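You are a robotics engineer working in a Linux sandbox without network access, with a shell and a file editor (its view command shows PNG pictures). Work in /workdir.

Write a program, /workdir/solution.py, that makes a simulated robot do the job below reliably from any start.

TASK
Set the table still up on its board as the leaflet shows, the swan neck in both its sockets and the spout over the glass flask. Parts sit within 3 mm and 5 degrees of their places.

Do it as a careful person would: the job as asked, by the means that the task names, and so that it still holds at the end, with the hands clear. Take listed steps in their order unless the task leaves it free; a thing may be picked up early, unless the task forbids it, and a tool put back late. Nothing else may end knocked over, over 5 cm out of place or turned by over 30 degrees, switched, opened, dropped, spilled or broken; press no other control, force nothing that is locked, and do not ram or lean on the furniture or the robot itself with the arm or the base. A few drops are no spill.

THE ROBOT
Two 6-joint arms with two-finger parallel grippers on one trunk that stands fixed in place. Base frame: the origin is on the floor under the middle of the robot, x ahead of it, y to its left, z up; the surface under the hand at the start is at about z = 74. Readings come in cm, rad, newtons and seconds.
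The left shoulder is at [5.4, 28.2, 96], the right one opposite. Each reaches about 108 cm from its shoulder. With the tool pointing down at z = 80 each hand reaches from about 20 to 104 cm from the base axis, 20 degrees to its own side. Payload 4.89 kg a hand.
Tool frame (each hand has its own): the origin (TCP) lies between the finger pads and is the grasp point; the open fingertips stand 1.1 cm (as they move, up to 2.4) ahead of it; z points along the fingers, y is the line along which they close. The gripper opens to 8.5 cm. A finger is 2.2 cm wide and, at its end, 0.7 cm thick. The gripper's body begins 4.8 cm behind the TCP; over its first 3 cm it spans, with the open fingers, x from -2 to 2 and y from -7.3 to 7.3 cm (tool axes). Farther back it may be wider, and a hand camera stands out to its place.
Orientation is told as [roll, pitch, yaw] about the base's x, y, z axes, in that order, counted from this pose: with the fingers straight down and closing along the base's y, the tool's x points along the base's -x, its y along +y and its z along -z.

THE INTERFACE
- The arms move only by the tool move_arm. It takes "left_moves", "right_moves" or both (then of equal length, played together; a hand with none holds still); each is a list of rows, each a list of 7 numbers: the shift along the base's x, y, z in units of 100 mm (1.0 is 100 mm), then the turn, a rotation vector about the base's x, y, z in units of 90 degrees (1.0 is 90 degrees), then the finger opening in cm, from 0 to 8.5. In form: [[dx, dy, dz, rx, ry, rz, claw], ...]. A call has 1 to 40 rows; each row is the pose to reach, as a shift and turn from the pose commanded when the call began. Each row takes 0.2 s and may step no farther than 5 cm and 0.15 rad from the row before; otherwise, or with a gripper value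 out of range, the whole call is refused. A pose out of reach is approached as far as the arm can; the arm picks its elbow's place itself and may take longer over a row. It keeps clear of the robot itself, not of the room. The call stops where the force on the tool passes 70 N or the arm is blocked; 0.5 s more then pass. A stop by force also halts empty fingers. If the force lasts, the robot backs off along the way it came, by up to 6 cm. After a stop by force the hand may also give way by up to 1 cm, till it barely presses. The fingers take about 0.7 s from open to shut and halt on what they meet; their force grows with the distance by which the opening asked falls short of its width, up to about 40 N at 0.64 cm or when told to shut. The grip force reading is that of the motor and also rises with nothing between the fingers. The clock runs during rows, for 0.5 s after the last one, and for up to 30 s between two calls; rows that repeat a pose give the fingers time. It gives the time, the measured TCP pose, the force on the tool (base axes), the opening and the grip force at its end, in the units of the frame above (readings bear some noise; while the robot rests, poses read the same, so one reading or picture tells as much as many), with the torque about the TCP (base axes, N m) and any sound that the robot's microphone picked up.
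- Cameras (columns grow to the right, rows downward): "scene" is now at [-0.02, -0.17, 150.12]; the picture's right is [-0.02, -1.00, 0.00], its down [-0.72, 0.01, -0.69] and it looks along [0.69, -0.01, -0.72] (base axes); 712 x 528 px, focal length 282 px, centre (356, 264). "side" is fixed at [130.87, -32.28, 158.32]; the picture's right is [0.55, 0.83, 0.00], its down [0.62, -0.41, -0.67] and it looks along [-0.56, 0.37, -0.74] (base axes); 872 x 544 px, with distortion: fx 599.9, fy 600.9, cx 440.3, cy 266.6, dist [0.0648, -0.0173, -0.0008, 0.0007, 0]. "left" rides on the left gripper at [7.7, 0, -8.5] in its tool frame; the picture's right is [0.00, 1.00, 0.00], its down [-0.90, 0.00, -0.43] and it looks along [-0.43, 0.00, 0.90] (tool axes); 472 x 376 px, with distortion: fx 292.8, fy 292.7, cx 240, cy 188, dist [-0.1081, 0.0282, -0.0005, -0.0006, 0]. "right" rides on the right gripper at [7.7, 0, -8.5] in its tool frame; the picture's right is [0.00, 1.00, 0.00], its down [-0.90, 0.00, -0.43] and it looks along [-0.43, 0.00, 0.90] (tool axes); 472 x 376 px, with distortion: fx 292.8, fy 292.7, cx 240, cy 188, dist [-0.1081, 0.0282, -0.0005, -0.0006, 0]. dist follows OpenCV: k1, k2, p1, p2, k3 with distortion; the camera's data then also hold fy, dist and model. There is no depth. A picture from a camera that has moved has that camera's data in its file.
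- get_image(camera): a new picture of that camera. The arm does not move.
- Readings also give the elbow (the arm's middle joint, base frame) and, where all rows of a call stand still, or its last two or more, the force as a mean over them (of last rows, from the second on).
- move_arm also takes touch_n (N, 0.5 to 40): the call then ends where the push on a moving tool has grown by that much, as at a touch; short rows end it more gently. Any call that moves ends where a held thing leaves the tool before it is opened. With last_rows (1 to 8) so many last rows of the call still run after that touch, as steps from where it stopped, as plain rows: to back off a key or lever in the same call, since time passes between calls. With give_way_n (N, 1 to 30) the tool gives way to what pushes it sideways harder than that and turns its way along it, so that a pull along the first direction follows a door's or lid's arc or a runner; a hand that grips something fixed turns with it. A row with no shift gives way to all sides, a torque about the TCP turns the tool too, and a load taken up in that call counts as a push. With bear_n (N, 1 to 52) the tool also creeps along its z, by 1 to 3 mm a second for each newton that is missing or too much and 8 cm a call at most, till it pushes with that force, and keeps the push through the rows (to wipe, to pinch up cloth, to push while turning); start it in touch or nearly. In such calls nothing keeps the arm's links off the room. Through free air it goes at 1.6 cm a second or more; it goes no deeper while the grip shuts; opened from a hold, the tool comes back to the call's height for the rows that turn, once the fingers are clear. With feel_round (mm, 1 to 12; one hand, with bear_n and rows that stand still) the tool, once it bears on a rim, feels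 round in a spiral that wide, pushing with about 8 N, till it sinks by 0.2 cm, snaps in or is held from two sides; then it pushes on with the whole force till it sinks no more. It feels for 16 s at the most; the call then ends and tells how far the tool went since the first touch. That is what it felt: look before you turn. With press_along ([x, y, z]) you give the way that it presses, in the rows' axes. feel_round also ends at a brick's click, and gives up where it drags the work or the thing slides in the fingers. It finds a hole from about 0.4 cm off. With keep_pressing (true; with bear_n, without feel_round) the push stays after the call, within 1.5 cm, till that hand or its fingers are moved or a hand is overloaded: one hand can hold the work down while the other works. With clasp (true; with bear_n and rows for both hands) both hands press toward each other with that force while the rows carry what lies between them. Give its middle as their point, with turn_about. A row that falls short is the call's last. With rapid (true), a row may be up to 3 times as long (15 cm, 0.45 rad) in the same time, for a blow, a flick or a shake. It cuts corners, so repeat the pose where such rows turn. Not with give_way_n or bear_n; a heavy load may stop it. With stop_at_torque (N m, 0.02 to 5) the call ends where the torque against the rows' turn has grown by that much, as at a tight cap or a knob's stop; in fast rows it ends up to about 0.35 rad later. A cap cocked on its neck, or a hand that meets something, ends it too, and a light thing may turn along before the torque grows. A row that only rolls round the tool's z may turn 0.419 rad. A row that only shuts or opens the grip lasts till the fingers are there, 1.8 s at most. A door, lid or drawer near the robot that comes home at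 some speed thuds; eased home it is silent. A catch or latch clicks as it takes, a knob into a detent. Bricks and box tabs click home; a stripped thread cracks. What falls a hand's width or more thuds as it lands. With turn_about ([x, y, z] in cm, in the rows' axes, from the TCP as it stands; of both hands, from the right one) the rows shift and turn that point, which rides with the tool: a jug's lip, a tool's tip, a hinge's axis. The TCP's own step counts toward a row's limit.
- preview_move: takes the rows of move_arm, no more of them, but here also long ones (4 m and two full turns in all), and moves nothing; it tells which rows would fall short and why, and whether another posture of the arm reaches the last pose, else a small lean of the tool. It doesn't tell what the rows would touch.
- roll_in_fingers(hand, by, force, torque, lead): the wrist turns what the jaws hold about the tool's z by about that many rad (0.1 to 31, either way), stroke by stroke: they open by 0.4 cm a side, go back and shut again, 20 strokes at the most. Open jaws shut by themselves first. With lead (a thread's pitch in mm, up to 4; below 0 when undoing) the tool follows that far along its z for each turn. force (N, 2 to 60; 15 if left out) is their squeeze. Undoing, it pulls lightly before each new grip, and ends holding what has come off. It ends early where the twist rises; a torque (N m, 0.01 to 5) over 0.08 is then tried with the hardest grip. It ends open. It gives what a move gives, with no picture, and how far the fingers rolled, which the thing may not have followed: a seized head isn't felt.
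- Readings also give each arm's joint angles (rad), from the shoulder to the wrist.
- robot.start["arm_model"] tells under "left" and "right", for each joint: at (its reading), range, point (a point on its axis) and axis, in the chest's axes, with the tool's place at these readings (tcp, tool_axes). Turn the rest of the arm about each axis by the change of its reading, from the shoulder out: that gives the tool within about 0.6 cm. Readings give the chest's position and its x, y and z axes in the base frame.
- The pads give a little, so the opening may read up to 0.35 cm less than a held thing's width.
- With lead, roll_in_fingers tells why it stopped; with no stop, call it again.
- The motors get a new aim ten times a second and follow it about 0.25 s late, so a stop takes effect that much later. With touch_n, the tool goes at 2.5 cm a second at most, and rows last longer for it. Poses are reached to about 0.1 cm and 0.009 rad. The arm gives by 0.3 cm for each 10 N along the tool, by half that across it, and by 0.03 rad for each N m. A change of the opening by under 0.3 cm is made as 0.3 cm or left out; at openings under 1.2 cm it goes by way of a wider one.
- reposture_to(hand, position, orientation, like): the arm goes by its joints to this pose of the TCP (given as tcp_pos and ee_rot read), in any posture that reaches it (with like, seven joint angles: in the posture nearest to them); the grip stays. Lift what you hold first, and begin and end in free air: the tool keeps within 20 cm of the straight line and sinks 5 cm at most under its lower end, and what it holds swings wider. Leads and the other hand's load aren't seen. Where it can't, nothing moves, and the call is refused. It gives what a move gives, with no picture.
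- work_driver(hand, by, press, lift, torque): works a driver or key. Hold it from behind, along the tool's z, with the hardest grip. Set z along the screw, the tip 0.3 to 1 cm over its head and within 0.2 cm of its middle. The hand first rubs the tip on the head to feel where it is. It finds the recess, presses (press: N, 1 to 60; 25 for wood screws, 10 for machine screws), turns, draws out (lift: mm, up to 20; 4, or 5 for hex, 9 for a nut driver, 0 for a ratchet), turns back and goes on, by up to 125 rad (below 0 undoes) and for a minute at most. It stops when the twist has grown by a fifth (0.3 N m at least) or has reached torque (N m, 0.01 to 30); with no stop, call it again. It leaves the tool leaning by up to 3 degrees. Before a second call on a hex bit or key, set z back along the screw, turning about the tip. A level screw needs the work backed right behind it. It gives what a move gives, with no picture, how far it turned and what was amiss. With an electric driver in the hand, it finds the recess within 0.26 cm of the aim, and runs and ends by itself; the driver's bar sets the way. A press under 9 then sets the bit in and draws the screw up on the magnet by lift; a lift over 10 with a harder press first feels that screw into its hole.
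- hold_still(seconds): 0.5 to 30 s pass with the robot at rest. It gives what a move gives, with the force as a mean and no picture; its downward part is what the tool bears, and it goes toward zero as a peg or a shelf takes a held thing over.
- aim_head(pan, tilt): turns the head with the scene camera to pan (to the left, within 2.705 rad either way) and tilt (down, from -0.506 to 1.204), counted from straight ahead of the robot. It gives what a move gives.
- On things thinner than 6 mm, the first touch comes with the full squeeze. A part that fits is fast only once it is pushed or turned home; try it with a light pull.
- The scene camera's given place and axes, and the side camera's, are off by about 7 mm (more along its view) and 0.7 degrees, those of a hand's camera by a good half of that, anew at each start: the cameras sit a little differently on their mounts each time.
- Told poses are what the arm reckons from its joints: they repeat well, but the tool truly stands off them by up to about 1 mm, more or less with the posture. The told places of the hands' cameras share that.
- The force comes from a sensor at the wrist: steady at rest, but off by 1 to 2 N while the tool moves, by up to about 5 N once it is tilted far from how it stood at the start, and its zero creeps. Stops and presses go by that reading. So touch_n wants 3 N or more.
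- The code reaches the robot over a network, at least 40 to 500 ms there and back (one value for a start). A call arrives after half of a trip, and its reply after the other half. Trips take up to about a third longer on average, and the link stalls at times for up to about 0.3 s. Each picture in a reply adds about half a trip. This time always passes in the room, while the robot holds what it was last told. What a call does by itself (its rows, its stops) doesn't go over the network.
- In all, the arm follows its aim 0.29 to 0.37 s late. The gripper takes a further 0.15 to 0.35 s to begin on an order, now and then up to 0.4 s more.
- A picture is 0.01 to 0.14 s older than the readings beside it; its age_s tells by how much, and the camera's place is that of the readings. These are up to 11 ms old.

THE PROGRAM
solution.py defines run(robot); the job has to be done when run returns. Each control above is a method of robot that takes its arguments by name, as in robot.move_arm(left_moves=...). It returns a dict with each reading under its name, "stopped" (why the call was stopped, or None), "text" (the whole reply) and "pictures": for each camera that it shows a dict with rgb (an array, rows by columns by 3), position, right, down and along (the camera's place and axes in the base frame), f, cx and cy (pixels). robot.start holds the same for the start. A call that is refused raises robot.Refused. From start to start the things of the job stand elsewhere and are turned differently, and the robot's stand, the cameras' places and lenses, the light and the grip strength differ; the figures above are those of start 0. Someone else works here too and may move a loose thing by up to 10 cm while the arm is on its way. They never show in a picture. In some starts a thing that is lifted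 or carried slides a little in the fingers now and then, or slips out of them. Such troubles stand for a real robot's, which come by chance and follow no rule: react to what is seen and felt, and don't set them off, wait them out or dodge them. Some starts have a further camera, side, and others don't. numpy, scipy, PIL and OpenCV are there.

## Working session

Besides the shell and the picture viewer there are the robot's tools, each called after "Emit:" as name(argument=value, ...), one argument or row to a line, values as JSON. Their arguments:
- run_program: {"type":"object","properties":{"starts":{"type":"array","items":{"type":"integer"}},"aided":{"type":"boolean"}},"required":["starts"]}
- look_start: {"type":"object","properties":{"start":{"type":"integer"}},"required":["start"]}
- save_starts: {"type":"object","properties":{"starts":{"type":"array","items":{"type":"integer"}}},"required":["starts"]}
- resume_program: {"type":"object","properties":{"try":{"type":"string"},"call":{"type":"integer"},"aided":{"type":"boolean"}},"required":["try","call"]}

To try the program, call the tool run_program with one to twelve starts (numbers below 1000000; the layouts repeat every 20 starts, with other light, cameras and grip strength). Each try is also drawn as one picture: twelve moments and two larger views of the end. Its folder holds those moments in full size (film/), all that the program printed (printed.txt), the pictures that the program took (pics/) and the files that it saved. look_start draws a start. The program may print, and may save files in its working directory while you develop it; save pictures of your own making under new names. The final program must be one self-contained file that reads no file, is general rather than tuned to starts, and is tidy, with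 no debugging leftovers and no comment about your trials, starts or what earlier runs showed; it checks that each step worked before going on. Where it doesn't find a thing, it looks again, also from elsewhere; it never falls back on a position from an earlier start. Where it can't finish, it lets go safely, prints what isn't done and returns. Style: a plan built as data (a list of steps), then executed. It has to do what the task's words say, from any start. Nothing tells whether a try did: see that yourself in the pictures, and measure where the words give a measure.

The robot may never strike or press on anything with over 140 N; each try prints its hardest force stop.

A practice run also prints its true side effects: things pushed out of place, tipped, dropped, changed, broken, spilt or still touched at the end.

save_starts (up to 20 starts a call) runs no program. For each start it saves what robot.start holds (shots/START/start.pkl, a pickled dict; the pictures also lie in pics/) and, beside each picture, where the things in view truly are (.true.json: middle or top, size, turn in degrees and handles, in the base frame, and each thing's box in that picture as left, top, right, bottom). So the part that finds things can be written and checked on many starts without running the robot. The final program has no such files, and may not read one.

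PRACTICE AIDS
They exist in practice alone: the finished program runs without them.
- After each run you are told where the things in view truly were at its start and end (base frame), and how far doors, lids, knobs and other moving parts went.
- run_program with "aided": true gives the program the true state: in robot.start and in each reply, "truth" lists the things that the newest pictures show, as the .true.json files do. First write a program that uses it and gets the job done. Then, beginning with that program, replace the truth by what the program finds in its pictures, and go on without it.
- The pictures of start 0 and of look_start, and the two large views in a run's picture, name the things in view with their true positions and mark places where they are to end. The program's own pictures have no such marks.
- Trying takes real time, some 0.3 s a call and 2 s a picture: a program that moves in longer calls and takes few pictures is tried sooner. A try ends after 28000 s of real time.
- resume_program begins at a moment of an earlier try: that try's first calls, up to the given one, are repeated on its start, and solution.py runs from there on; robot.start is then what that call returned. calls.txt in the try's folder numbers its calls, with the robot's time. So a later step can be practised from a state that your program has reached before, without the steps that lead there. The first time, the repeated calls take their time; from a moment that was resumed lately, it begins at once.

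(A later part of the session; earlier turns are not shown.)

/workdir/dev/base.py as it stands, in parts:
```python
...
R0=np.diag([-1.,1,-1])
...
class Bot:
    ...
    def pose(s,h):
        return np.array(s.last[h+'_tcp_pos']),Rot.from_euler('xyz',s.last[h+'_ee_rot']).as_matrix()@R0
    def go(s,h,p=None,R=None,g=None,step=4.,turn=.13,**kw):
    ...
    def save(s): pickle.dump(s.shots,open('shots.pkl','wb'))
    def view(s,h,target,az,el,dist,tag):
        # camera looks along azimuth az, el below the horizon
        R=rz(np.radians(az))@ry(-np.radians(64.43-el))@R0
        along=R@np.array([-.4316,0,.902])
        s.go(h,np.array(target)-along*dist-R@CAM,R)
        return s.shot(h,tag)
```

View /workdir/dev/a.png

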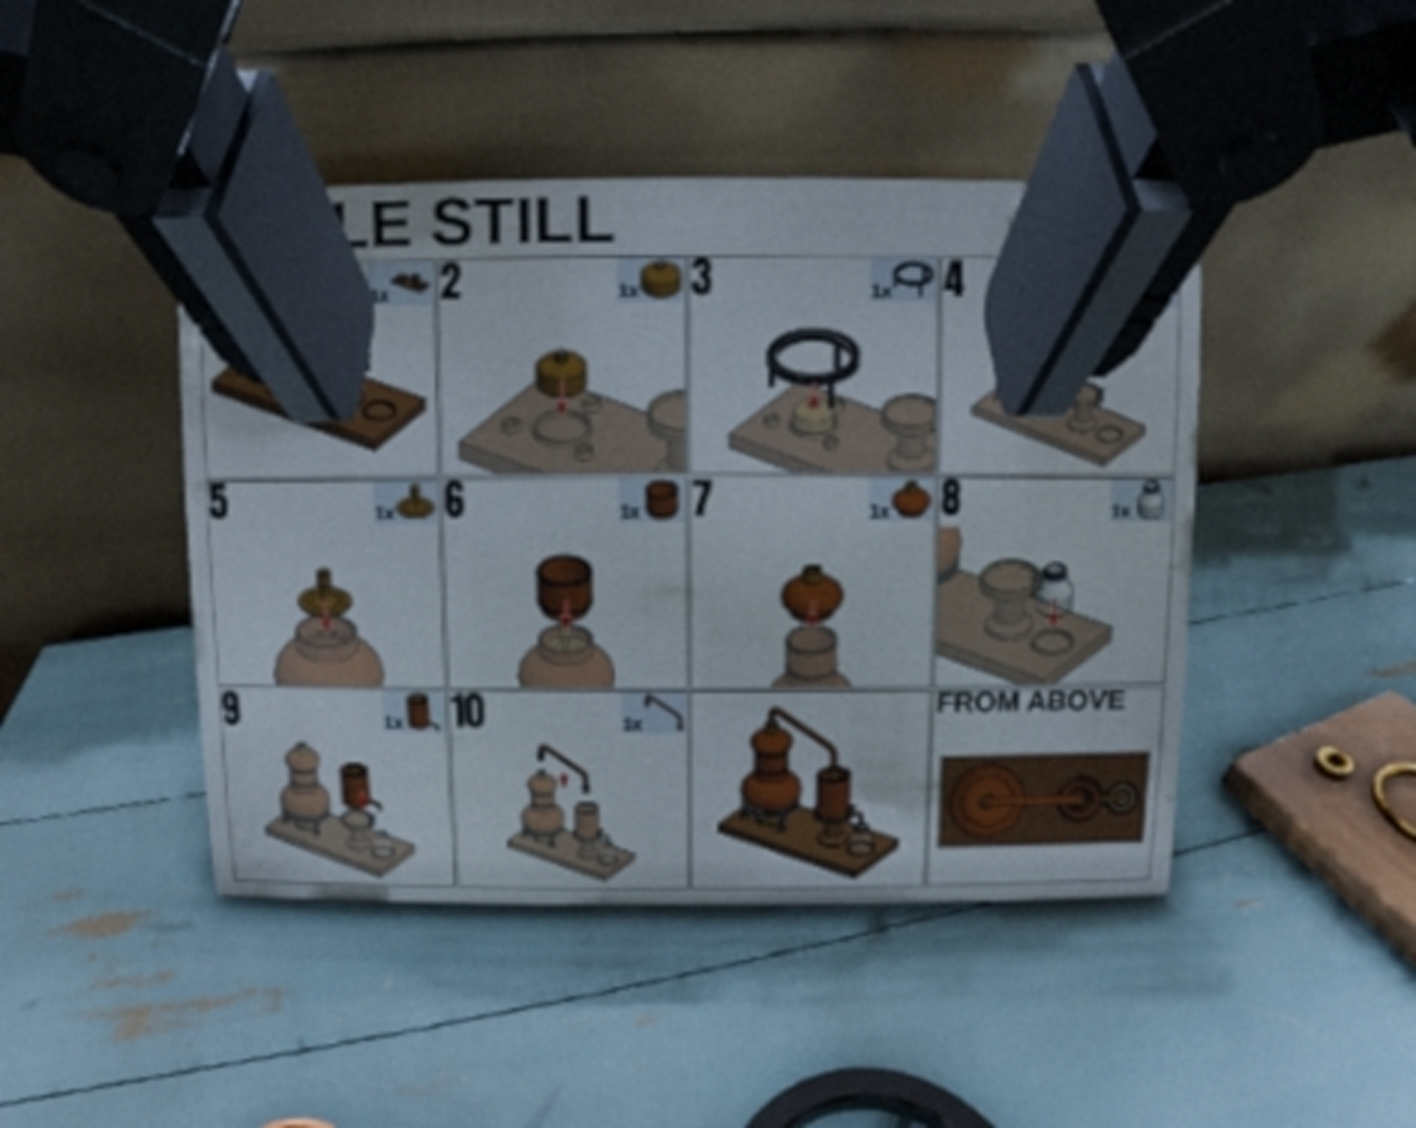

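View /workdir/dev/b0.png

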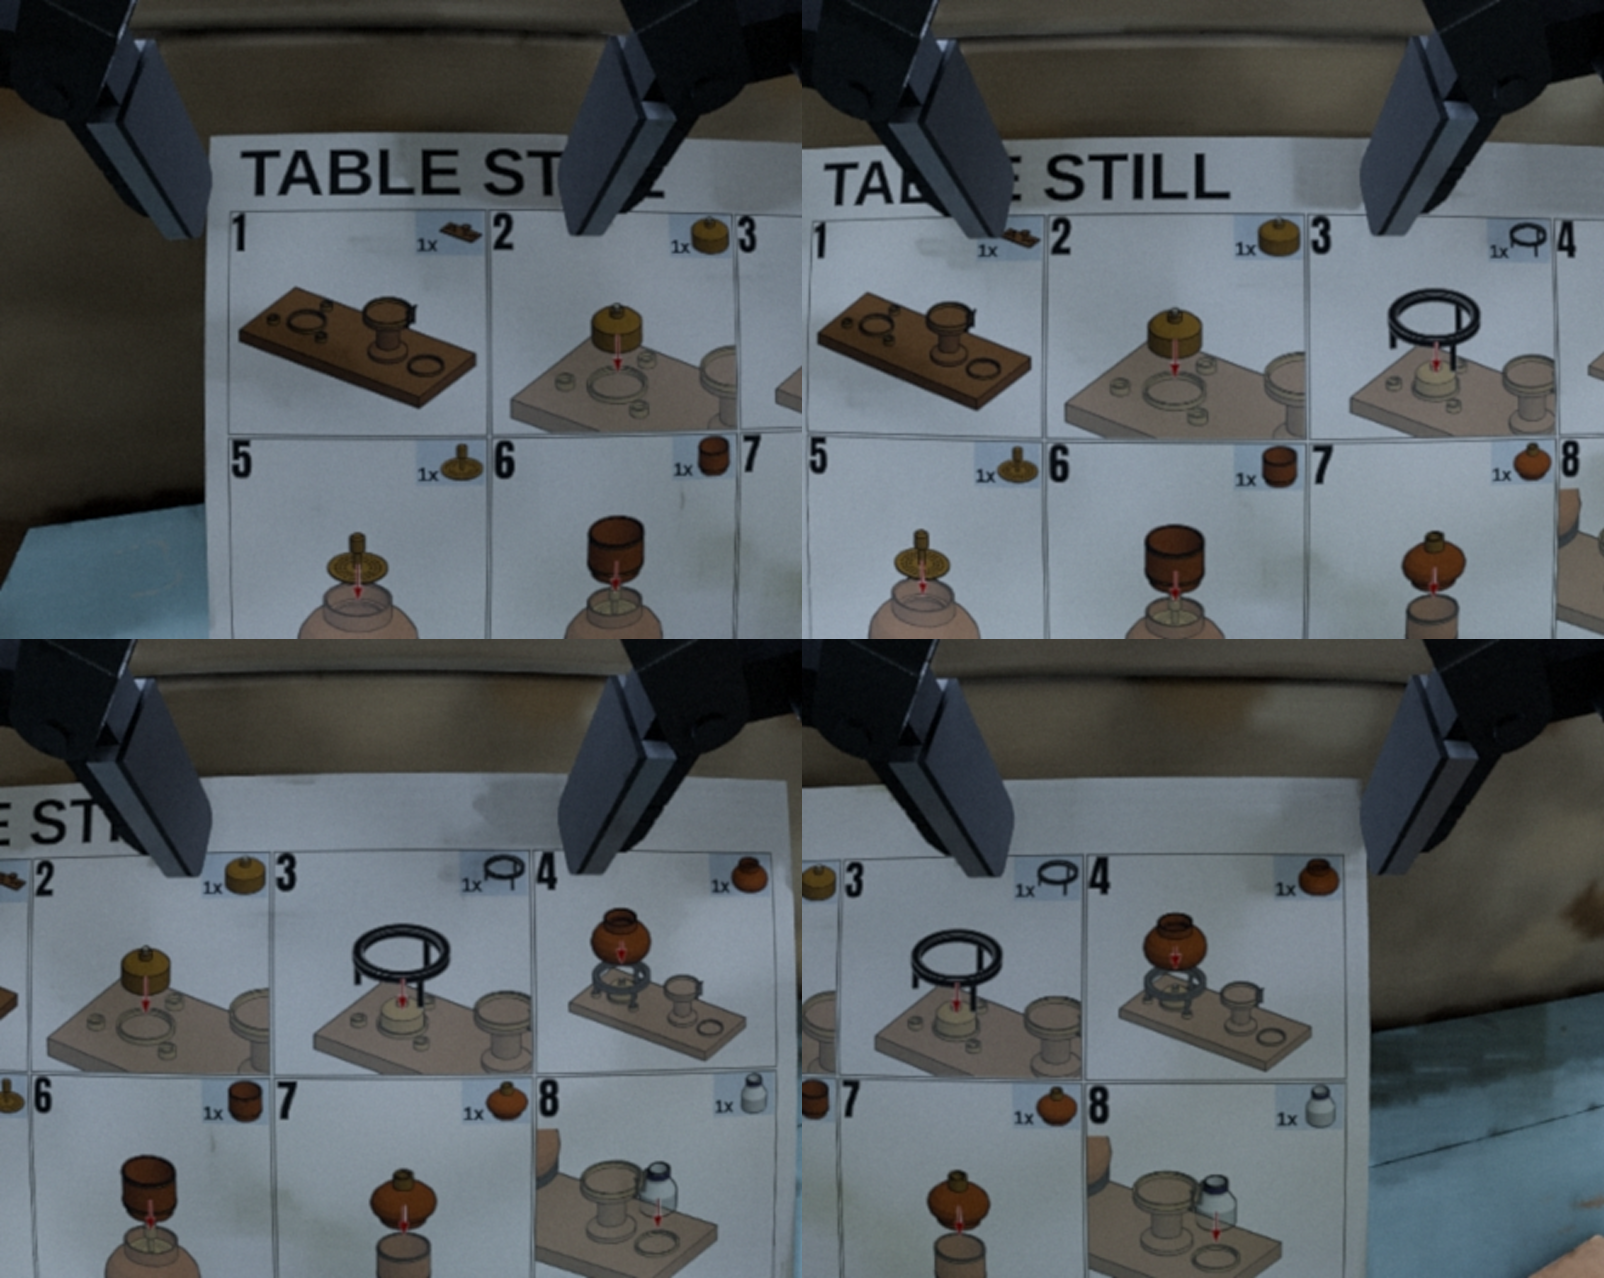

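View /workdir/dev/b2.png

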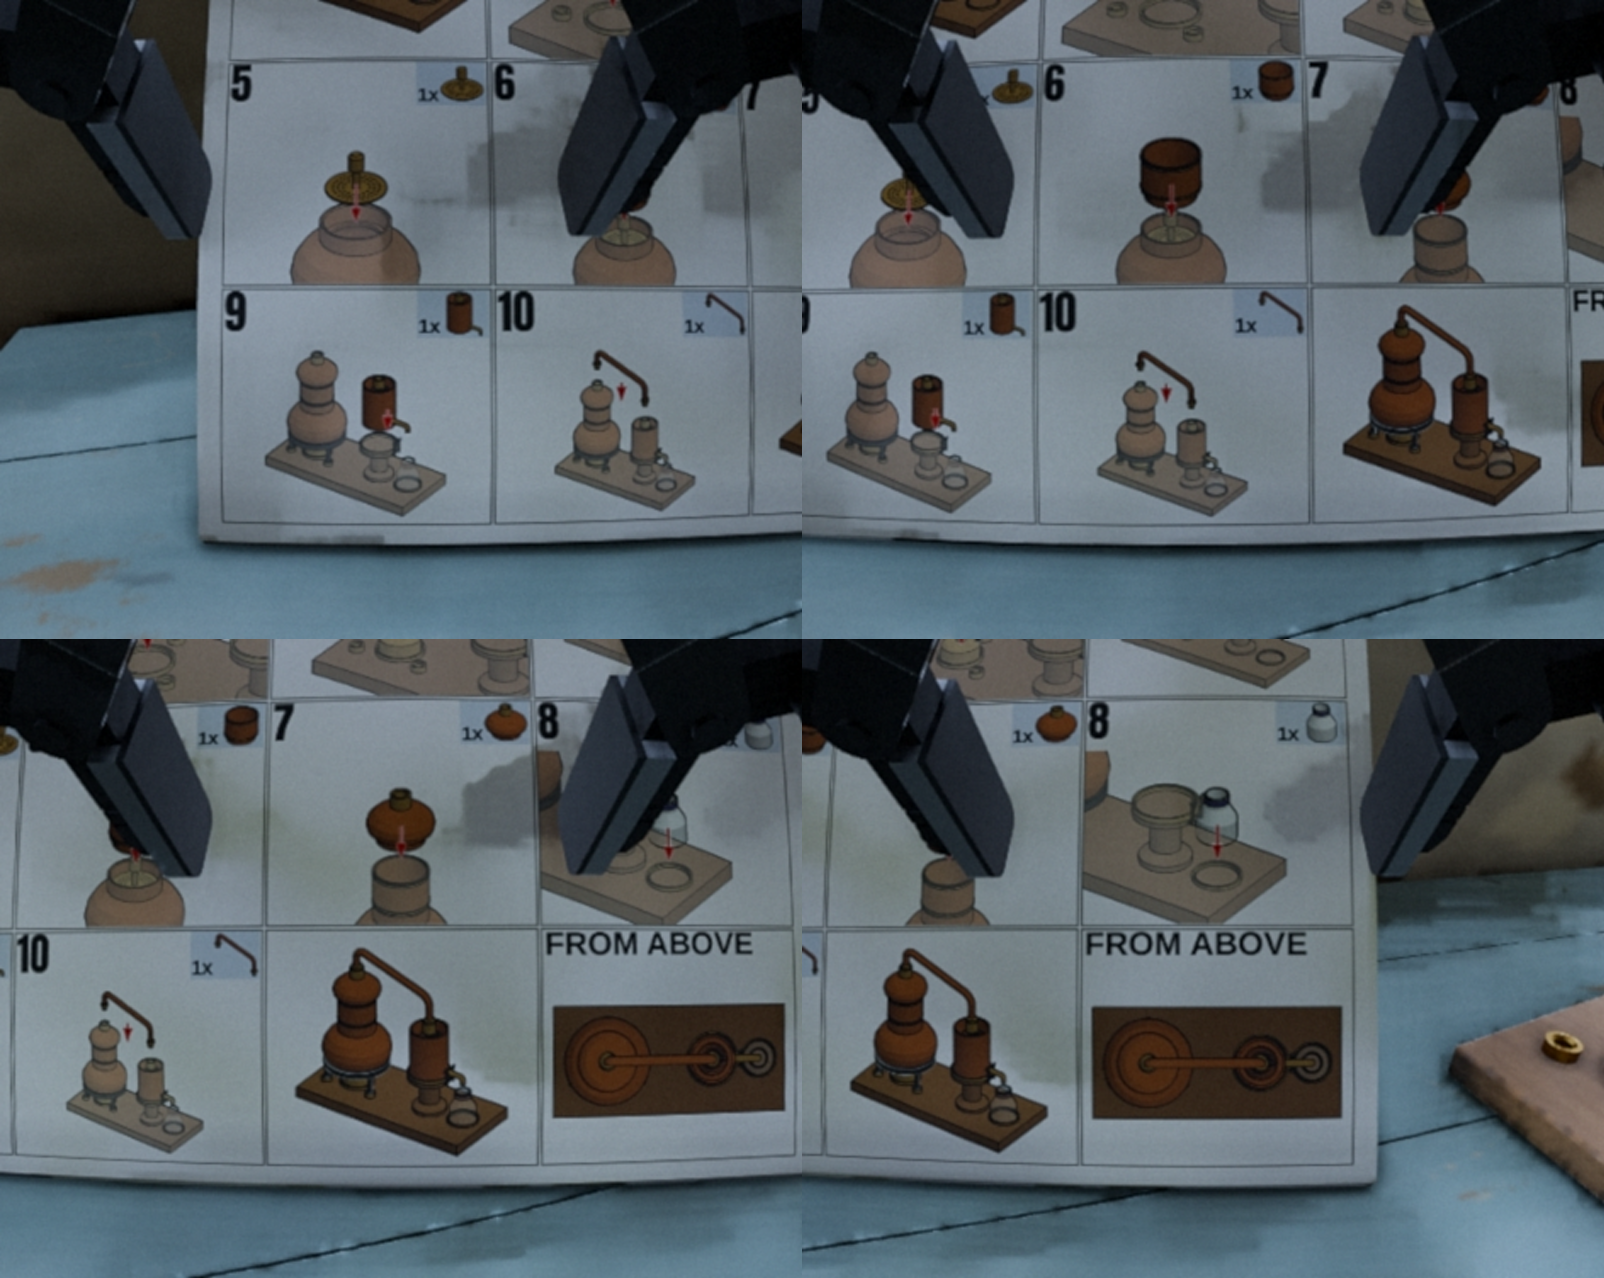

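```bash
cd /workdir; cat dev/base.py > solution.py; cat >> solution.py <<'E'
def run(robot):
    b=Bot(robot)
    T={t['name']:t for t in robot.start['truth']}
    def up(h):
        p,R=b.pose(h); b.go(h,[p[0],p[1],max(p[2],100)],R)
    def series(h,n,views,c=None,tag=None):
        c=np.array(T[n]['centre']) if c is None else c
        for az,el,d in views:
            b.view(h,c,az,el,d,tag or n)
        up(h)
    std=lambda d:[(0,88,d),(90,64,d),(-90,64,d),(0,64,d),(0,42,d+1),(0,22,d+3)]
    b.go('right',[55,-50,105])
    series('left','copper boiler',std(21))
    series('left','spirit burner',std(18)[:5]+[(60,20,19)])
    series('left','brass sieve',std(18))
    series('left','iron trivet',std(19)[:5]+[(60,25,22)])
    series('left','copper column',std(18)[:5]+[(20,25,21)])
    b.go('left',[55,50,105],R0)
    series('right','onion dome',std(18))
    series('right','copper cooler',std(21))
    series('right','glass flask',std(18)[:4]+[(-60,42,19),(-70,22,20)])
    series('right','swan neck pipe',[(15,88,24),(15,64,24),(15,42,24),(15,22,24),(-60,64,24),(90,64,24)])
    B=T['still board']; c=np.array(B['centre']); a=np.radians(B['yaw']); x=np.array([np.cos(a),np.sin(a),0])
    series('right','still board',[(8,88,32),(98,64,30),(-82,64,30),(8,64,30)])
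    series('right','still board',[(8,88,19),(98,64,19),(-82,64,19),(-82,35,19),(-82,22,20)],c-7.5*x-[0,0,3],'board burner')
    series('right','still board',[(8,88,20),(98,64,20),(-82,64,20),(8,50,20),(-82,35,20),(-82,22,20),(8,22,22)],c+6*x+[0,0,2],'board pedestal')
    b.save()
E
```

```text
(no output)
```

Emit:
run_program(
  starts=[0],
  aided=true,
)

```text
start 0: the program ran to its end; ended at 253 s after 154 calls; force stops 0; side effects: none; picture: runs/004_start0/film.png
truly, at the start (base frame, cm): still board middle [83.9, -11.2, 79.1], turned -172.0 degrees; spirit burner middle [55.8, 27.7, 75.7], turned 12.0 degrees; iron trivet middle [82.4, 22.3, 76.2], turned 114.0 degrees; copper boiler middle [65.4, 26.0, 77.5], turned -87.0 degrees; brass sieve middle [61.2, 6.7, 75.7], turned 71.0 degrees; copper column middle [86.4, 39.4, 76.5], turned -179.0 degrees; onion dome middle [59.2, -10.6, 76.9], turned -7.0 degrees; copper cooler middle [60.5, -29.0, 78.5], turned 102.0 degrees; swan neck pipe middle [91.3, -33.7, 80.2], turned -75.0 degrees; glass flask middle [74.9, -28.1, 76.5], turned -103.0 degrees; leaflet middle [106.4, 22.4, 87.3], turned -103.0 degrees; pipe rest middle [91.3, -33.7, 77.7], turned -75.0 degrees
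truly, at the end (base frame, cm): still board middle [83.9, -11.2, 79.1], turned -172.0 degrees; spirit burner middle [55.8, 27.7, 75.7], turned 12.0 degrees; iron trivet middle [82.4, 22.3, 76.2], turned 114.0 degrees; copper boiler middle [65.4, 26.0, 77.5], turned -87.0 degrees; brass sieve middle [57.4, 10.1, 75.7], turned 63.0 degrees; copper column middle [86.4, 39.4, 76.5], turned -179.0 degrees; onion dome middle [59.2, -10.6, 76.9], turned -7.0 degrees; copper cooler middle [60.5, -29.0, 78.5], turned 102.0 degrees; swan neck pipe middle [91.3, -33.7, 80.2], turned -75.0 degrees; glass flask middle [74.9, -28.1, 76.5], turned -103.0 degrees; pipe rest middle [91.3, -33.7, 77.7], turned -75.0 degrees
 F [1.4, -0.6, -1.2] w 8.52 0.0 t 189.2 0.3
go right [ 89.92 -31.31  93.33] err [ 0.04  0.03 -0.03] 0.004 None [] F [-0.4, -0.4, 0.0] w 8.52 0.1 t 192.7 0.7
go right [ 91.3  -36.46  93.33] err [ 0.06 -0.1   0.02] 0.004 None [] F [-0.1, 0.2, -0.3] w 8.52 0.1 t 198.0 1.2
go right [ 91.36 -36.56 100.  ] err [-0.1   0.   -0.05] 0.001 None [] F [-0.2, -0.7, 0.3] w 8.52 0.1 t 199.4 0.4
go right [ 86.42 -10.85 100.21] err [  3.29 -18.2   -0.23] 1.049 None [] F [-0.4, -0.1, 0.5] w 8.52 0.0 t 201.3 0.5
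go right [ 84.65 -16.53  97.62] err [ 0.   -0.06  0.05] 0.004 None [] F [-0.1, -0.1, -0.1] w 8.52 0.1 t 203.4 0.5
go right [83.15 -5.87 97.62] err [ 0.71 -5.17 -0.02] 1.576 None [] F [0.2, -0.3, 0.1] w 8.52 0.1 t 207.1 0.9
go right [ 78.57 -11.95  97.62] err [ 0.02 -0.02 -0.  ] 0.001 None [] F [0.2, -0.1, 0.4] w 8.52 0.1 t 213.2 1.3
go right [ 78.59 -11.97 100.  ] err [-0.02  0.01 -0.05] 0.0 None [] F [0.0, -0.1, -0.1] w 8.52 0.0 t 214.6 0.3
go right [94.29 -9.74 84.22] err [-8.85 -1.31  8.7 ] 0.235 None [] F [-0.2, -0.2, 0.4] w 8.52 0.0 t 216.1 0.4
go right [ 91.41 -10.72  84.73] err [-0.03  0.01  0.03] 0.002 None [] F [0.0, -0.4, 0.2] w 8.52 0.1 t 219.9 0.8
go right [91.25 -9.6  84.73] err [ 0.1  -0.37  0.06] 1.585 None [] F [-0.3, -0.5, 0.5] w 8.52 0.1 t 223.7 0.8
go right [90.68 -5.52 83.38] err [ 0.56 -4.34  1.43] 1.637 None [] F [-0.2, -0.1, 0.2] w 8.52 0.0 t 225.0 0.3
go right [90.34 -3.1  82.51] err [ 0.91 -6.6   2.18] 1.698 None [] F [0.0, -0.3, 0.1] w 8.52 0.1 t 226.3 0.3
go right [ 91.25  -9.7  100.  ] err [ -0.11  -0.12 -13.34] 0.001 None [] F [0.1, -0.2, 0.5] w 8.52 0.0 t 227.6 0.3
go right [ 80.89 -11.62  90.22] err [ 6.75  1.19 -2.46] 2.132 None [] F [-0.8, 0.4, 1.1] w 8.52 0.1 t 230.3 0.6
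go right [ 78.1  -13.03  90.63] err [-0.03 -0.01 -0.09] 0.005 None [] F [-0.1, -0.7, -0.1] w 8.52 0.1 t 232.4 0.4
go right [ 77.82 -11.04  90.63] err [-0.05  0.    0.05] 0.007 None [] F [0.0, -0.6, 0.0] w 8.52 0.0 t 238.7 1.3
go right [ 74.71 -12.49  90.11] err [0.09 0.01 0.01] 0.003 None [] F [0.5, -0.4, -0.4] w 8.52 0.0 t 242.4 0.7
go right [77.19 -6.59 88.95] err [-0.1  -0.   -0.02] 0.004 None [] F [-1.4, 0.2, 1.8] w 8.52 0.1 t 246.3 0.8
go right [76.97 -4.98 87.51] err [0.07 0.01 0.02] 0.008 None [] F [-2.4, 0.5, 2.8] w 8.52 0.0 t 247.8 0.3
go right [ 69.07 -13.28  88.26] err [-0.04  0.01  0.07] 0.007 None [] F [0.8, -0.2, -1.0] w 8.52 0.1 t 251.5 0.8
go right [ 69.03 -13.27 100.  ] err [ 0.03  0.02 -0.11] 0.002 None [] F [0.8, -0.2, -1.6] w 8.52 0.1 t 253.2 0.4
```

```bash
cd /workdir; cut -c1-110 runs/004_start0/printed.txt | head -64; cat > dev/show.py <<'E'
import pickle,cv2,numpy as np,sys
def sheet(ims,cols,fn):
    h=max(i.shape[0] for i in ims); w=max(i.shape[1] for i in ims)
    rows=(len(ims)+cols-1)//cols
    out=np.zeros((rows*h,cols*w,3),np.uint8)
    for k,i in enumerate(ims): out[k//cols*h:k//cols*h+i.shape[0],k%cols*w:k%cols*w+i.shape[1]]=i
    cv2.imwrite(fn,out)
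def crop(s,half=90,z=2.5,c=(240,188),gam=.7):
    im=s['rgb'][int(c[1])-half:int(c[1])+half,int(c[0])-half:int(c[0])+half,::-1][::-1,::-1]
    im=(255*(im/255.)**gam).astype(np.uint8)
    return cv2.resize(im,None,fx=z,fy=z,interpolation=cv2.INTER_CUBIC)
E
python3 - <<'E'
import sys; sys.path.insert(0,'dev')
from show import *
S=pickle.load(open('runs/004_start0/shots.pkl','rb'))
print([(i,s['tag']) for i,s in enumerate(S)])
def g(idx,half,fn):
    ims=[]
    for i in idx:
        im=crop(S[i],half,230/half); cv2.putText(im,str(i),(5,20),0,.7,(0,255,255),2); ims.append(im)
    sheet(ims,3,fn)
g([0,4,5],95,'dev/t.png'); a=cv2.imread('dev/t.png')
g([6,10,11],55,'dev/t.png'); b=cv2.imread('dev/t.png')
g([18,22,23],100,'dev/t.png'); c=cv2.imread('dev/t.png')
cv2.imwrite('dev/a.png',np.vstack([a,b,c]))
g([24,28,29],65,'dev/t.png'); a=cv2.imread('dev/t.png')
g([30,34,35],75,'dev/t.png'); b=cv2.imread('dev/t.png')
g([36,40,41],95,'dev/t.png'); c=cv2.imread('dev/t.png')
cv2.imwrite('dev/b.png',np.vstack([a,b,c]))
E
```

```text
go right [ 55. -50. 105.] err [ 0.02 -0.02  0.03] 0.003 None [] F [-0.2, 0.0, 0.3] w 8.52 0.1 t 2.0 0.5
go left [68.33 26.   87.62] err [ 0.03  0.06 -0.02] 0.001 None [] F [-1.1, -0.2, 0.2] w 8.52 0.0 t 3.7 0.3
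go left [65.4  24.56 87.93] err [-0.02 -0.02  0.05] 0.003 None [] F [-0.1, 0.1, 0.1] w 8.52 0.0 t 7.4 0.7
go left [65.4  27.44 87.93] err [ 0.03 -1.49  0.02] 1.694 None [] F [-0.2, -0.8, 0.2] w 8.52 0.2 t 10.9 0.7
go left [63.96 26.   87.93] err [ 0.    0.04 -0.  ] 0.003 None [] F [0.4, 0.3, -0.2] w 8.52 0.1 t 16.9 1.1
go left [59.41 26.   87.3 ] err [-0.04 -0.02  0.02] 0.005 None [] F [0.7, 0.5, 0.1] w 8.52 0.1 t 18.6 0.3
go left [54.57 26.   85.41] err [0.06 0.   0.01] 0.002 None [] F [1.5, 0.5, -0.4] w 8.52 0.1 t 20.2 0.3
go left [ 54.63  26.   100.  ] err [-0.09  0.02 -0.08] 0.002 None [] F [1.1, 0.7, -0.9] w 8.52 0.0 t 22.1 0.4
go left [58.83 27.7  82.82] err [ 0.03 -0.03  0.03] 0.005 None [] F [-1.2, -0.6, 0.3] w 8.52 0.0 t 24.8 0.7
go left [55.8  27.57 83.44] err [-0.01  0.04 -0.01] 0.003 None [] F [0.3, 0.0, -0.3] w 8.52 0.1 t 28.5 0.7
go left [55.8  27.83 83.44] err [ 0.06  0.04 -0.01] 1.67 None [] F [0.3, -0.3, -0.1] w 8.52 0.0 t 32.2 0.8
go left [55.67 27.7  83.44] err [0.01 0.02 0.01] 0.006 None [] F [-0.3, 0.2, 0.2] w 8.52 0.1 t 38.1 1.2
go left [52.04 27.7  83.49] err [-0.03 -0.05 -0.01] 0.003 None [] F [1.1, 0.5, 0.0] w 8.52 0.1 t 39.8 0.3
go left [52.6  22.15 81.52] err [-0.09  0.03  0.06] 0.003 None [] F [1.2, -0.5, -0.4] w 8.52 0.1 t 42.7 0.6
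go left [ 52.51  22.18 100.  ] err [ 0.07 -0.01 -0.1 ] 0.008 None [] F [0.9, -0.9, -1.0] w 8.52 0.2 t 44.8 0.4
go left [64.23  6.7  82.82] err [ 0.01 -0.02  0.08] 0.005 None [] F [-1.6, -0.3, 0.3] w 8.52 0.0 t 48.1 0.8
go left [61.2   6.57 83.44] err [ 0.   -0.   -0.04] 0.003 None [] F [0.2, 0.3, 0.0] w 8.52 0.1 t 51.8 0.7
go left [61.2   6.83 83.44] err [-0.02  0.01 -0.06] 0.006 None [] F [-0.2, -0.3, 0.1] w 8.52 0.1 t 57.9 1.2
go left [61.07  6.7  83.44] err [0.04 0.02 0.06] 0.006 None [] F [-0.2, 0.1, 0.2] w 8.52 0.1 t 61.6 0.7
go left [57.44  6.7  83.49] err [-0.08 -0.02  0.03] 0.01 None [] F [0.9, 0.3, -0.2] w 8.52 0.0 t 63.3 0.3
go left [53.15  6.7  82.49] err [ 0.05 -0.02  0.02] 0.007 None [] F [1.5, 0.5, -0.2] w 8.52 0.1 t 65.2 0.3
go left [ 53.2    6.68 100.  ] err [-0.02 -0.01  0.03] 0.002 None [] F [1.0, 0.7, -0.9] w 8.52 0.0 t 67.2 0.4
go left [85.4  22.3  84.32] err [-0.27 -0.08  0.1 ] 0.019 None [] F [-1.0, -0.4, 0.4] w 8.52 0.1 t 70.3 0.6
go left [82.4  21.73 84.83] err [-0.07  0.04 -0.05] 0.006 None [] F [-0.1, 0.2, 0.1] w 8.52 0.0 t 74.0 0.8
go left [82.4  22.87 84.83] err [-0.07 -0.54 -0.05] 1.731 None [] F [-0.6, -0.2, -0.2] w 8.52 0.1 t 77.5 0.7
go left [81.83 22.3  84.83] err [0.04 0.05 0.05] 0.006 None [] F [0.0, 0.3, 0.2] w 8.52 0.1 t 83.2 1.1
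go left [77.9  22.3  84.66] err [-0.02 -0.07 -0.01] 0.004 None [] F [0.6, 0.2, -0.2] w 8.52 0.0 t 84.9 0.3
go left [78.1  14.86 83.82] err [-0.   -0.04  0.04] 0.001 None [] F [1.2, -0.3, -0.6] w 8.52 0.0 t 87.8 0.6
go left [ 78.1   14.82 100.  ] err [-0.01  0.14 -0.06] 0.003 None [] F [0.8, -0.4, -1.0] w 8.52 0.1 t 89.9 0.4
go left [89.43 39.4  83.62] err [-0.83 -1.72  1.1 ] 0.109 None [] F [-1.0, -0.2, 0.3] w 8.52 0.1 t 93.4 0.8
go left [86.4  39.27 84.24] err [-0.03 -0.04  0.06] 0.003 None [] F [-0.5, -0.1, 0.0] w 8.52 0.0 t 96.9 0.7
go left [86.4  39.53 84.24] err [-0.06 -0.12  0.01] 1.517 None [] F [-0.3, -0.5, 0.0] w 8.52 0.0 t 100.8 0.8
go left [86.27 39.4  84.24] err [0.09 0.11 0.01] 3.089 None [] F [-0.3, -0.2, -0.2] w 8.52 0.1 t 102.1 0.3
go left [82.64 39.4  84.29] err [ 3.72  0.19 -0.05] 3.082 None [] F [-0.1, -0.2, 0.1] w 8.52 0.0 t 103.4 0.4
go left [79.18 36.77 83.7 ] err [-0.05 -0.07  0.01] 0.007 None [] F [1.5, 0.1, -0.6] w 8.52 0.1 t 109.1 1.2
go left [ 79.13  36.7  100.  ] err [-0.04  0.01  0.01] 0.002 None [] F [0.9, 0.0, -0.7] w 8.52 0.0 t 111.2 0.5
go left [ 55.  50. 105.] err [ 0.07 -0.02 -0.02] 0.008 None [] F [-0.3, -0.3, -0.2] w 8.52 0.0 t 113.7 0.6
go right [ 62.23 -10.6   84.02] err [-0.03  0.03 -0.03] 0.005 None [] F [0.2, 0.4, 1.0] w 8.52 0.0 t 116.9 0.8
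go right [ 59.2  -10.73  84.64] err [ 0.05 -0.09  0.03] 0.003 None [] F [0.3, -0.1, -0.2] w 8.52 0.1 t 120.6 0
go right [ 59.2  -10.47  84.64] err [-0.01  0.04 -0.01] 0.004 None [] F [-0.1, -0.2, -0.3] w 8.52 0.1 t 126.7 
go right [ 59.07 -10.6   84.64] err [-0.   -0.01 -0.01] 0.005 None [] F [0.3, 0.3, -0.2] w 8.52 0.1 t 130.4 0.
go right [ 55.44 -10.6   84.69] err [0.04 0.03 0.05] 0.003 None [] F [0.3, -0.7, -0.8] w 8.52 0.1 t 132.2 0.4
go right [ 51.15 -10.6   83.69] err [-0.02 -0.03  0.01] 0.007 None [] F [0.8, -0.3, -0.6] w 8.52 0.0 t 133.9 0
go right [ 51.13 -10.63 100.  ] err [-0.01  0.02 -0.06] 0.002 None [] F [0.5, -0.6, -1.3] w 8.52 0.0 t 136.0 0
go right [ 63.43 -29.    88.62] err [-0.03 -0.08 -0.06] 0.008 None [] F [0.1, 0.6, 0.7] w 8.52 0.0 t 138.7 0.6
go right [ 60.5  -30.44  88.93] err [0.08 0.07 0.09] 0.008 None [] F [-0.1, -0.4, 0.0] w 8.52 0.1 t 142.4 0.7
go right [ 60.5  -27.56  88.93] err [-0.05 -0.05 -0.03] 0.005 None [] F [-0.3, -0.5, 0.2] w 8.52 0.1 t 148.5 1
go right [ 59.06 -29.    88.93] err [ 0.05  0.02 -0.02] 0.004 None [] F [-0.1, -0.2, 0.2] w 8.52 0.0 t 152.3 0
go right [ 54.51 -29.    88.3 ] err [-0.05  0.03  0.08] 0.007 None [] F [0.5, -0.3, -0.1] w 8.52 0.0 t 154.0 0
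go right [ 49.67 -29.    86.41] err [ 0.04  0.01 -0.07] 0.008 None [] F [0.4, -0.3, -0.9] w 8.52 0.2 t 155.7 0
go right [ 49.71 -28.99 100.  ] err [-0.1  -0.01  0.01] 0.002 None [] F [0.1, -0.2, -0.6] w 8.52 0.2 t 157.6 0
go right [ 77.93 -28.1   83.62] err [ 0.06 -0.02  0.05] 0.005 None [] F [-0.2, 0.6, 0.9] w 8.52 0.1 t 160.3 0.
go right [ 74.9  -28.23  84.24] err [ 0.03  0.03 -0.06] 0.004 None [] F [0.1, -0.1, -0.1] w 8.52 0.1 t 164.0 0
go right [ 74.9  -27.97  84.24] err [ 0.02 -0.02 -0.02] 1.638 None [] F [0.0, -0.2, -0.1] w 8.52 0.1 t 167.7 0
go right [ 74.77 -28.1   84.24] err [-0.07  0.01 -0.02] 0.004 None [] F [-0.5, 0.0, 0.3] w 8.52 0.1 t 173.7 1.
go right [ 73.02 -24.85  84.29] err [ 0.05 -0.01  0.04] 0.002 None [] F [-0.6, -0.5, 1.1] w 8.52 0.1 t 176.6 0
go right [ 72.46 -21.41  82.91] err [-0.01  0.07 -0.  ] 0.007 None [] F [-2.1, 0.7, 2.4] w 8.52 0.1 t 178.4 0.
go right [ 72.45 -21.34 100.  ] err [-0.04 -0.02  0.  ] 0.002 None [] F [-2.1, 0.6, 2.1] w 8.52 0.0 t 180.6 0.
go right [ 94.02 -32.97  93.31] err [-4.88  2.5   1.38] 0.405 None [] F [-0.3, -0.1, 0.7] w 8.52 0.0 t 183.8 0
go right [ 88.64 -34.41  93.33] err [ 0.04 -0.06  0.07] 0.004 None [] F [0.1, -0.5, -0.3] w 8.52 0.1 t 185.8 0
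go right [ 84.08 -35.63  91.34] err [-0.03  0.07 -0.04] 0.004 None [] F [0.8, -0.4, -0.9] w 8.52 0.0 t 187.5 0
go right [ 80.84 -36.5   88.11] err [-0.04  0.04  0.02] 0.003 None [] F [1.4, -0.6, -1.2] w 8.52 0.0 t 189.2 0
go right [ 89.92 -31.31  93.33] err [ 0.04  0.03 -0.03] 0.004 None [] F [-0.4, -0.4, 0.0] w 8.52 0.1 t 192.7 0
go right [ 91.3  -36.46  93.33] err [ 0.06 -0.1   0.02] 0.004 None [] F [-0.1, 0.2, -0.3] w 8.52 0.1 t 198.0 1
[(0, 'copper boiler'), (1, 'copper boiler'), (2, 'copper boiler'), (3, 'copper boiler'), (4, 'copper boiler'), (5, 'copper boiler'), (6, 'spirit burner'), (7, 'spirit burner'), (8, 'spirit burner'), (9, 'spirit burner'), (10, 'spirit burner'), (11, 'spirit burner'), (12, 'brass sieve'), (13, 'brass sieve'), (14, 'brass sieve'), (15, 'brass sieve'), (16, 'brass sieve'), (17, 'brass sieve'), (18, 'iron trivet'), (19, 'iron trivet'), (20, 'iron trivet'), (21, 'iron trivet'), (22, 'iron trivet'), (23, 'iron trivet'), (24, 'copper column'), (25, 'copper column'), (26, 'copper column'), (27, 'copper column'), (28, 'copper column'), (29, 'copper column'), (30, 'onion dome'), (31, 'onion dome'), (32, 'onion dome'), (33, 'onion dome'), (34, 'onion dome'), (35, 'onion dome'), (36, 'copper cooler'), (37, 'copper cooler'), (38, 'copper cooler'), (39, 'copper cooler'), (40, 'copper cooler'), (41, 'copper cooler'), (42, 'glass flask'), (43, 'glass flask'), (44, 'glass flask'), (45, 'glass flask'), (46, 'glass flask'), (47, 'glass flask'), (48, 'swan neck pipe'), (49, 'swan neck pipe'), (50, 'swan neck pipe'), (51, 'swan neck pipe'), (52, 'swan neck pipe'), (53, 'swan neck pipe'), (54, 'still board'), (55, 'still board'), (56, 'still board'), (57, 'still board'), (58, 'board burner'), (59, 'board burner'), (60, 'board burner'), (61, 'board burner'),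 (62, 'board burner'), (63, 'board pedestal'), (64, 'board pedestal'), (65, 'board pedestal'), (66, 'board pedestal'), (67, 'board pedestal'), (68, 'board pedestal'), (69, 'board pedestal')]
```

View /workdir/dev/a.png

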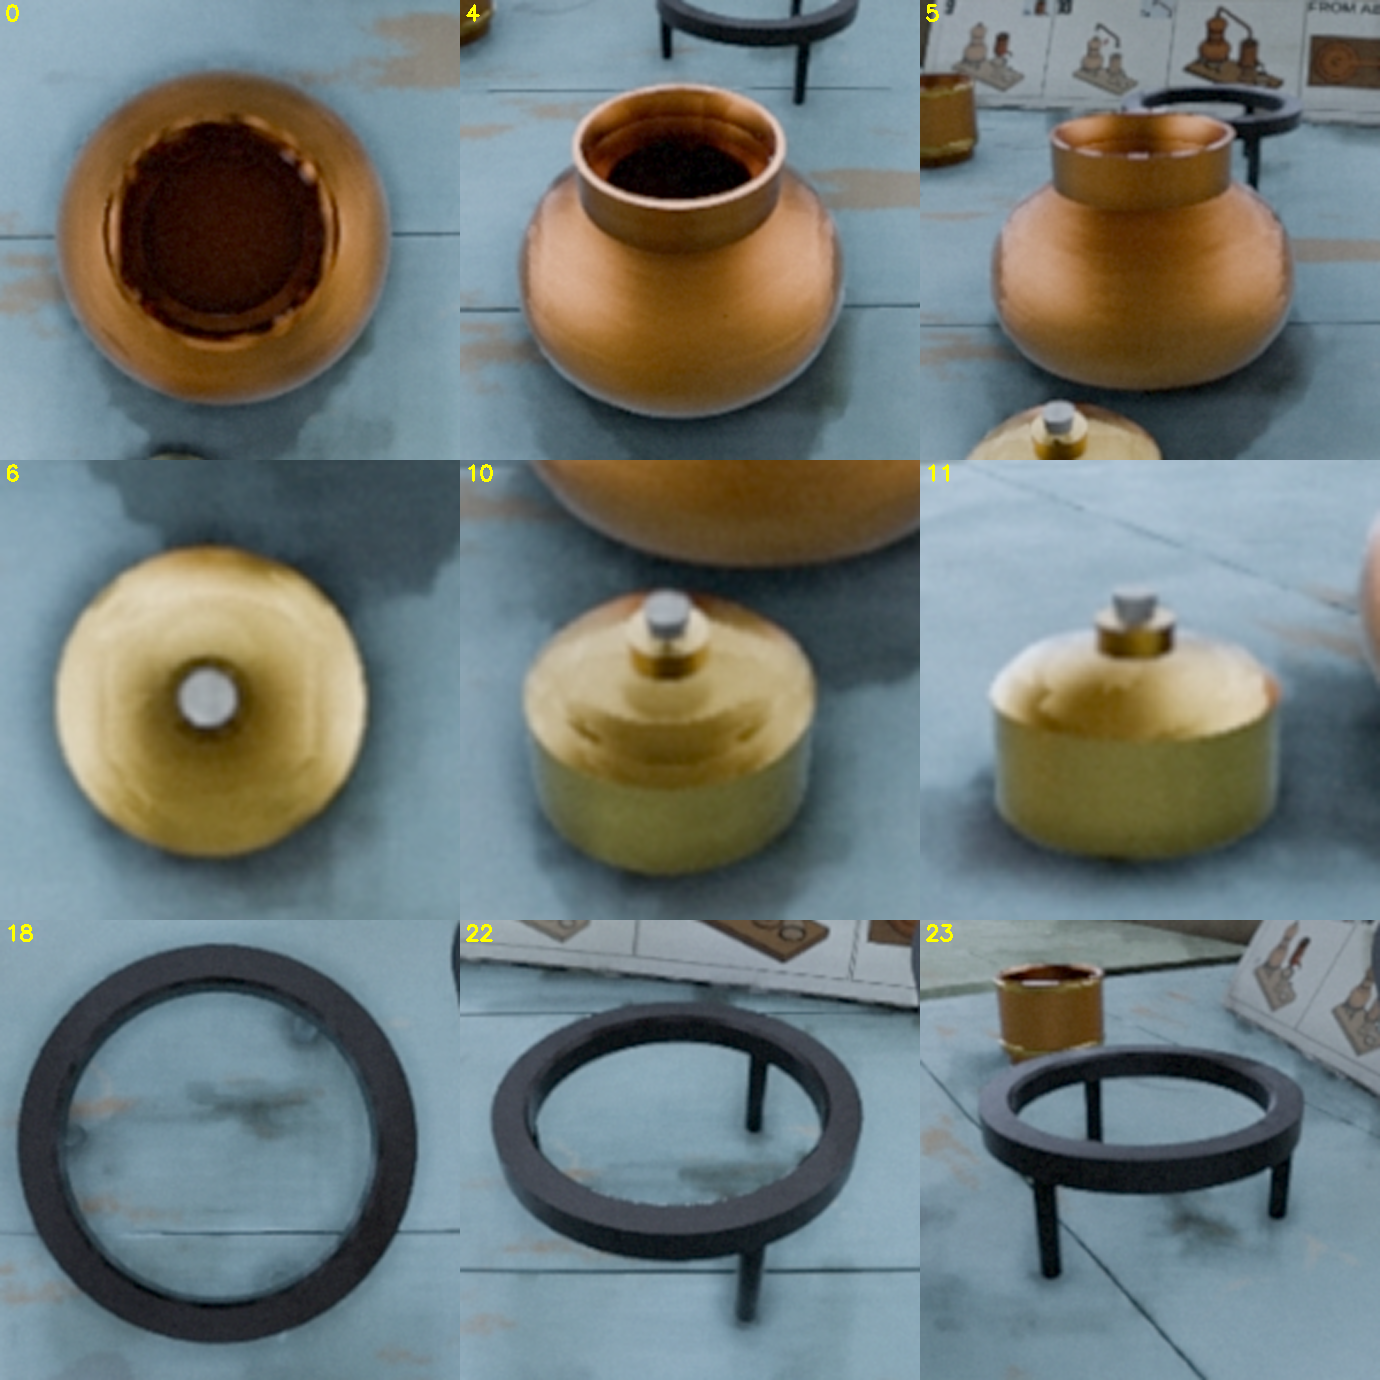

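View /workdir/dev/b.png

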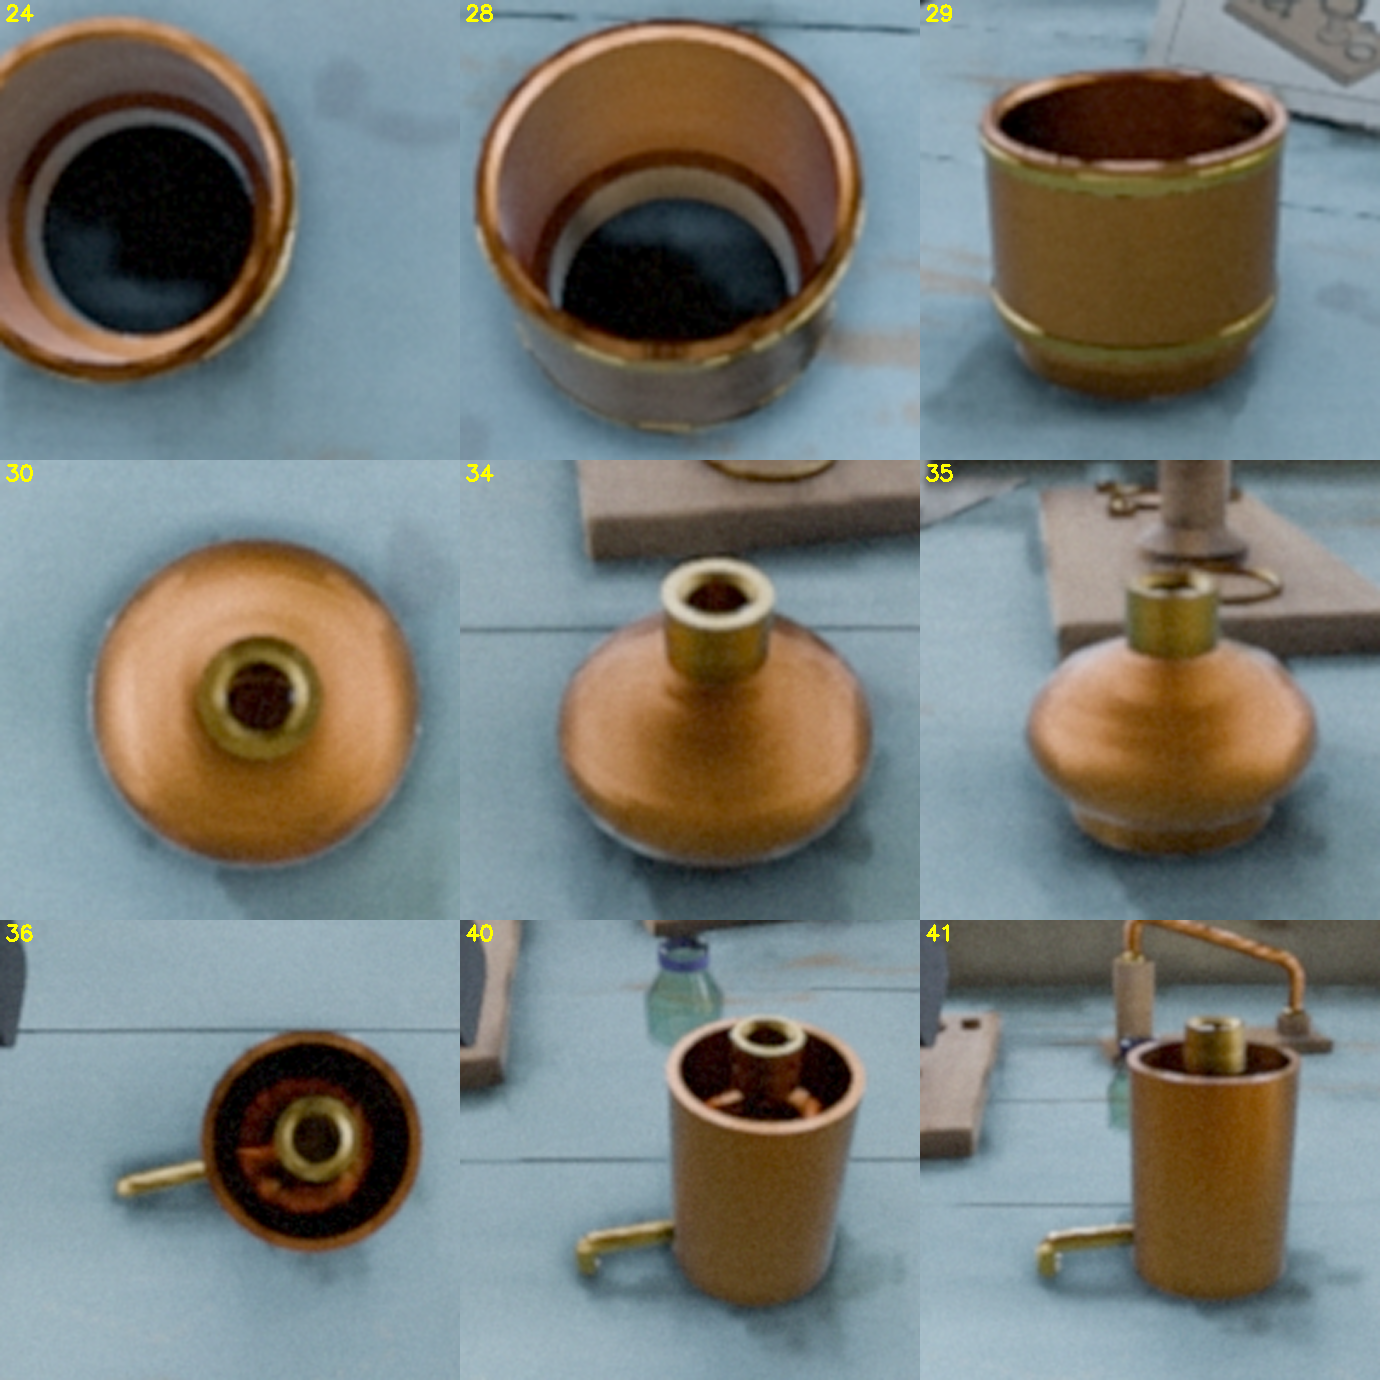

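```bash
cd /workdir; python3 - <<'E'
import sys; sys.path.insert(0,'dev')
from show import *
S=pickle.load(open('runs/004_start0/shots.pkl','rb'))
def g(idx,fn,cols=3,size=230):
    ims=[]
    for i,half,*c in idx:
        im=crop(S[i],half,size/half,*c); cv2.putText(im,str(i),(5,20),0,.7,(0,255,255),2); ims.append(im)
    sheet(ims,cols,fn)
g([(13,180),(16,180),(17,180),(42,55),(46,55),(47,55),(49,120),(51,120),(52,120)],'dev/a.png')
g([(57,180),(55,180),(59,130),(63,130),(64,130),(66,130),(67,130),(68,130),(69,130)],'dev/b.png')
E
```

```text
(no output)
```

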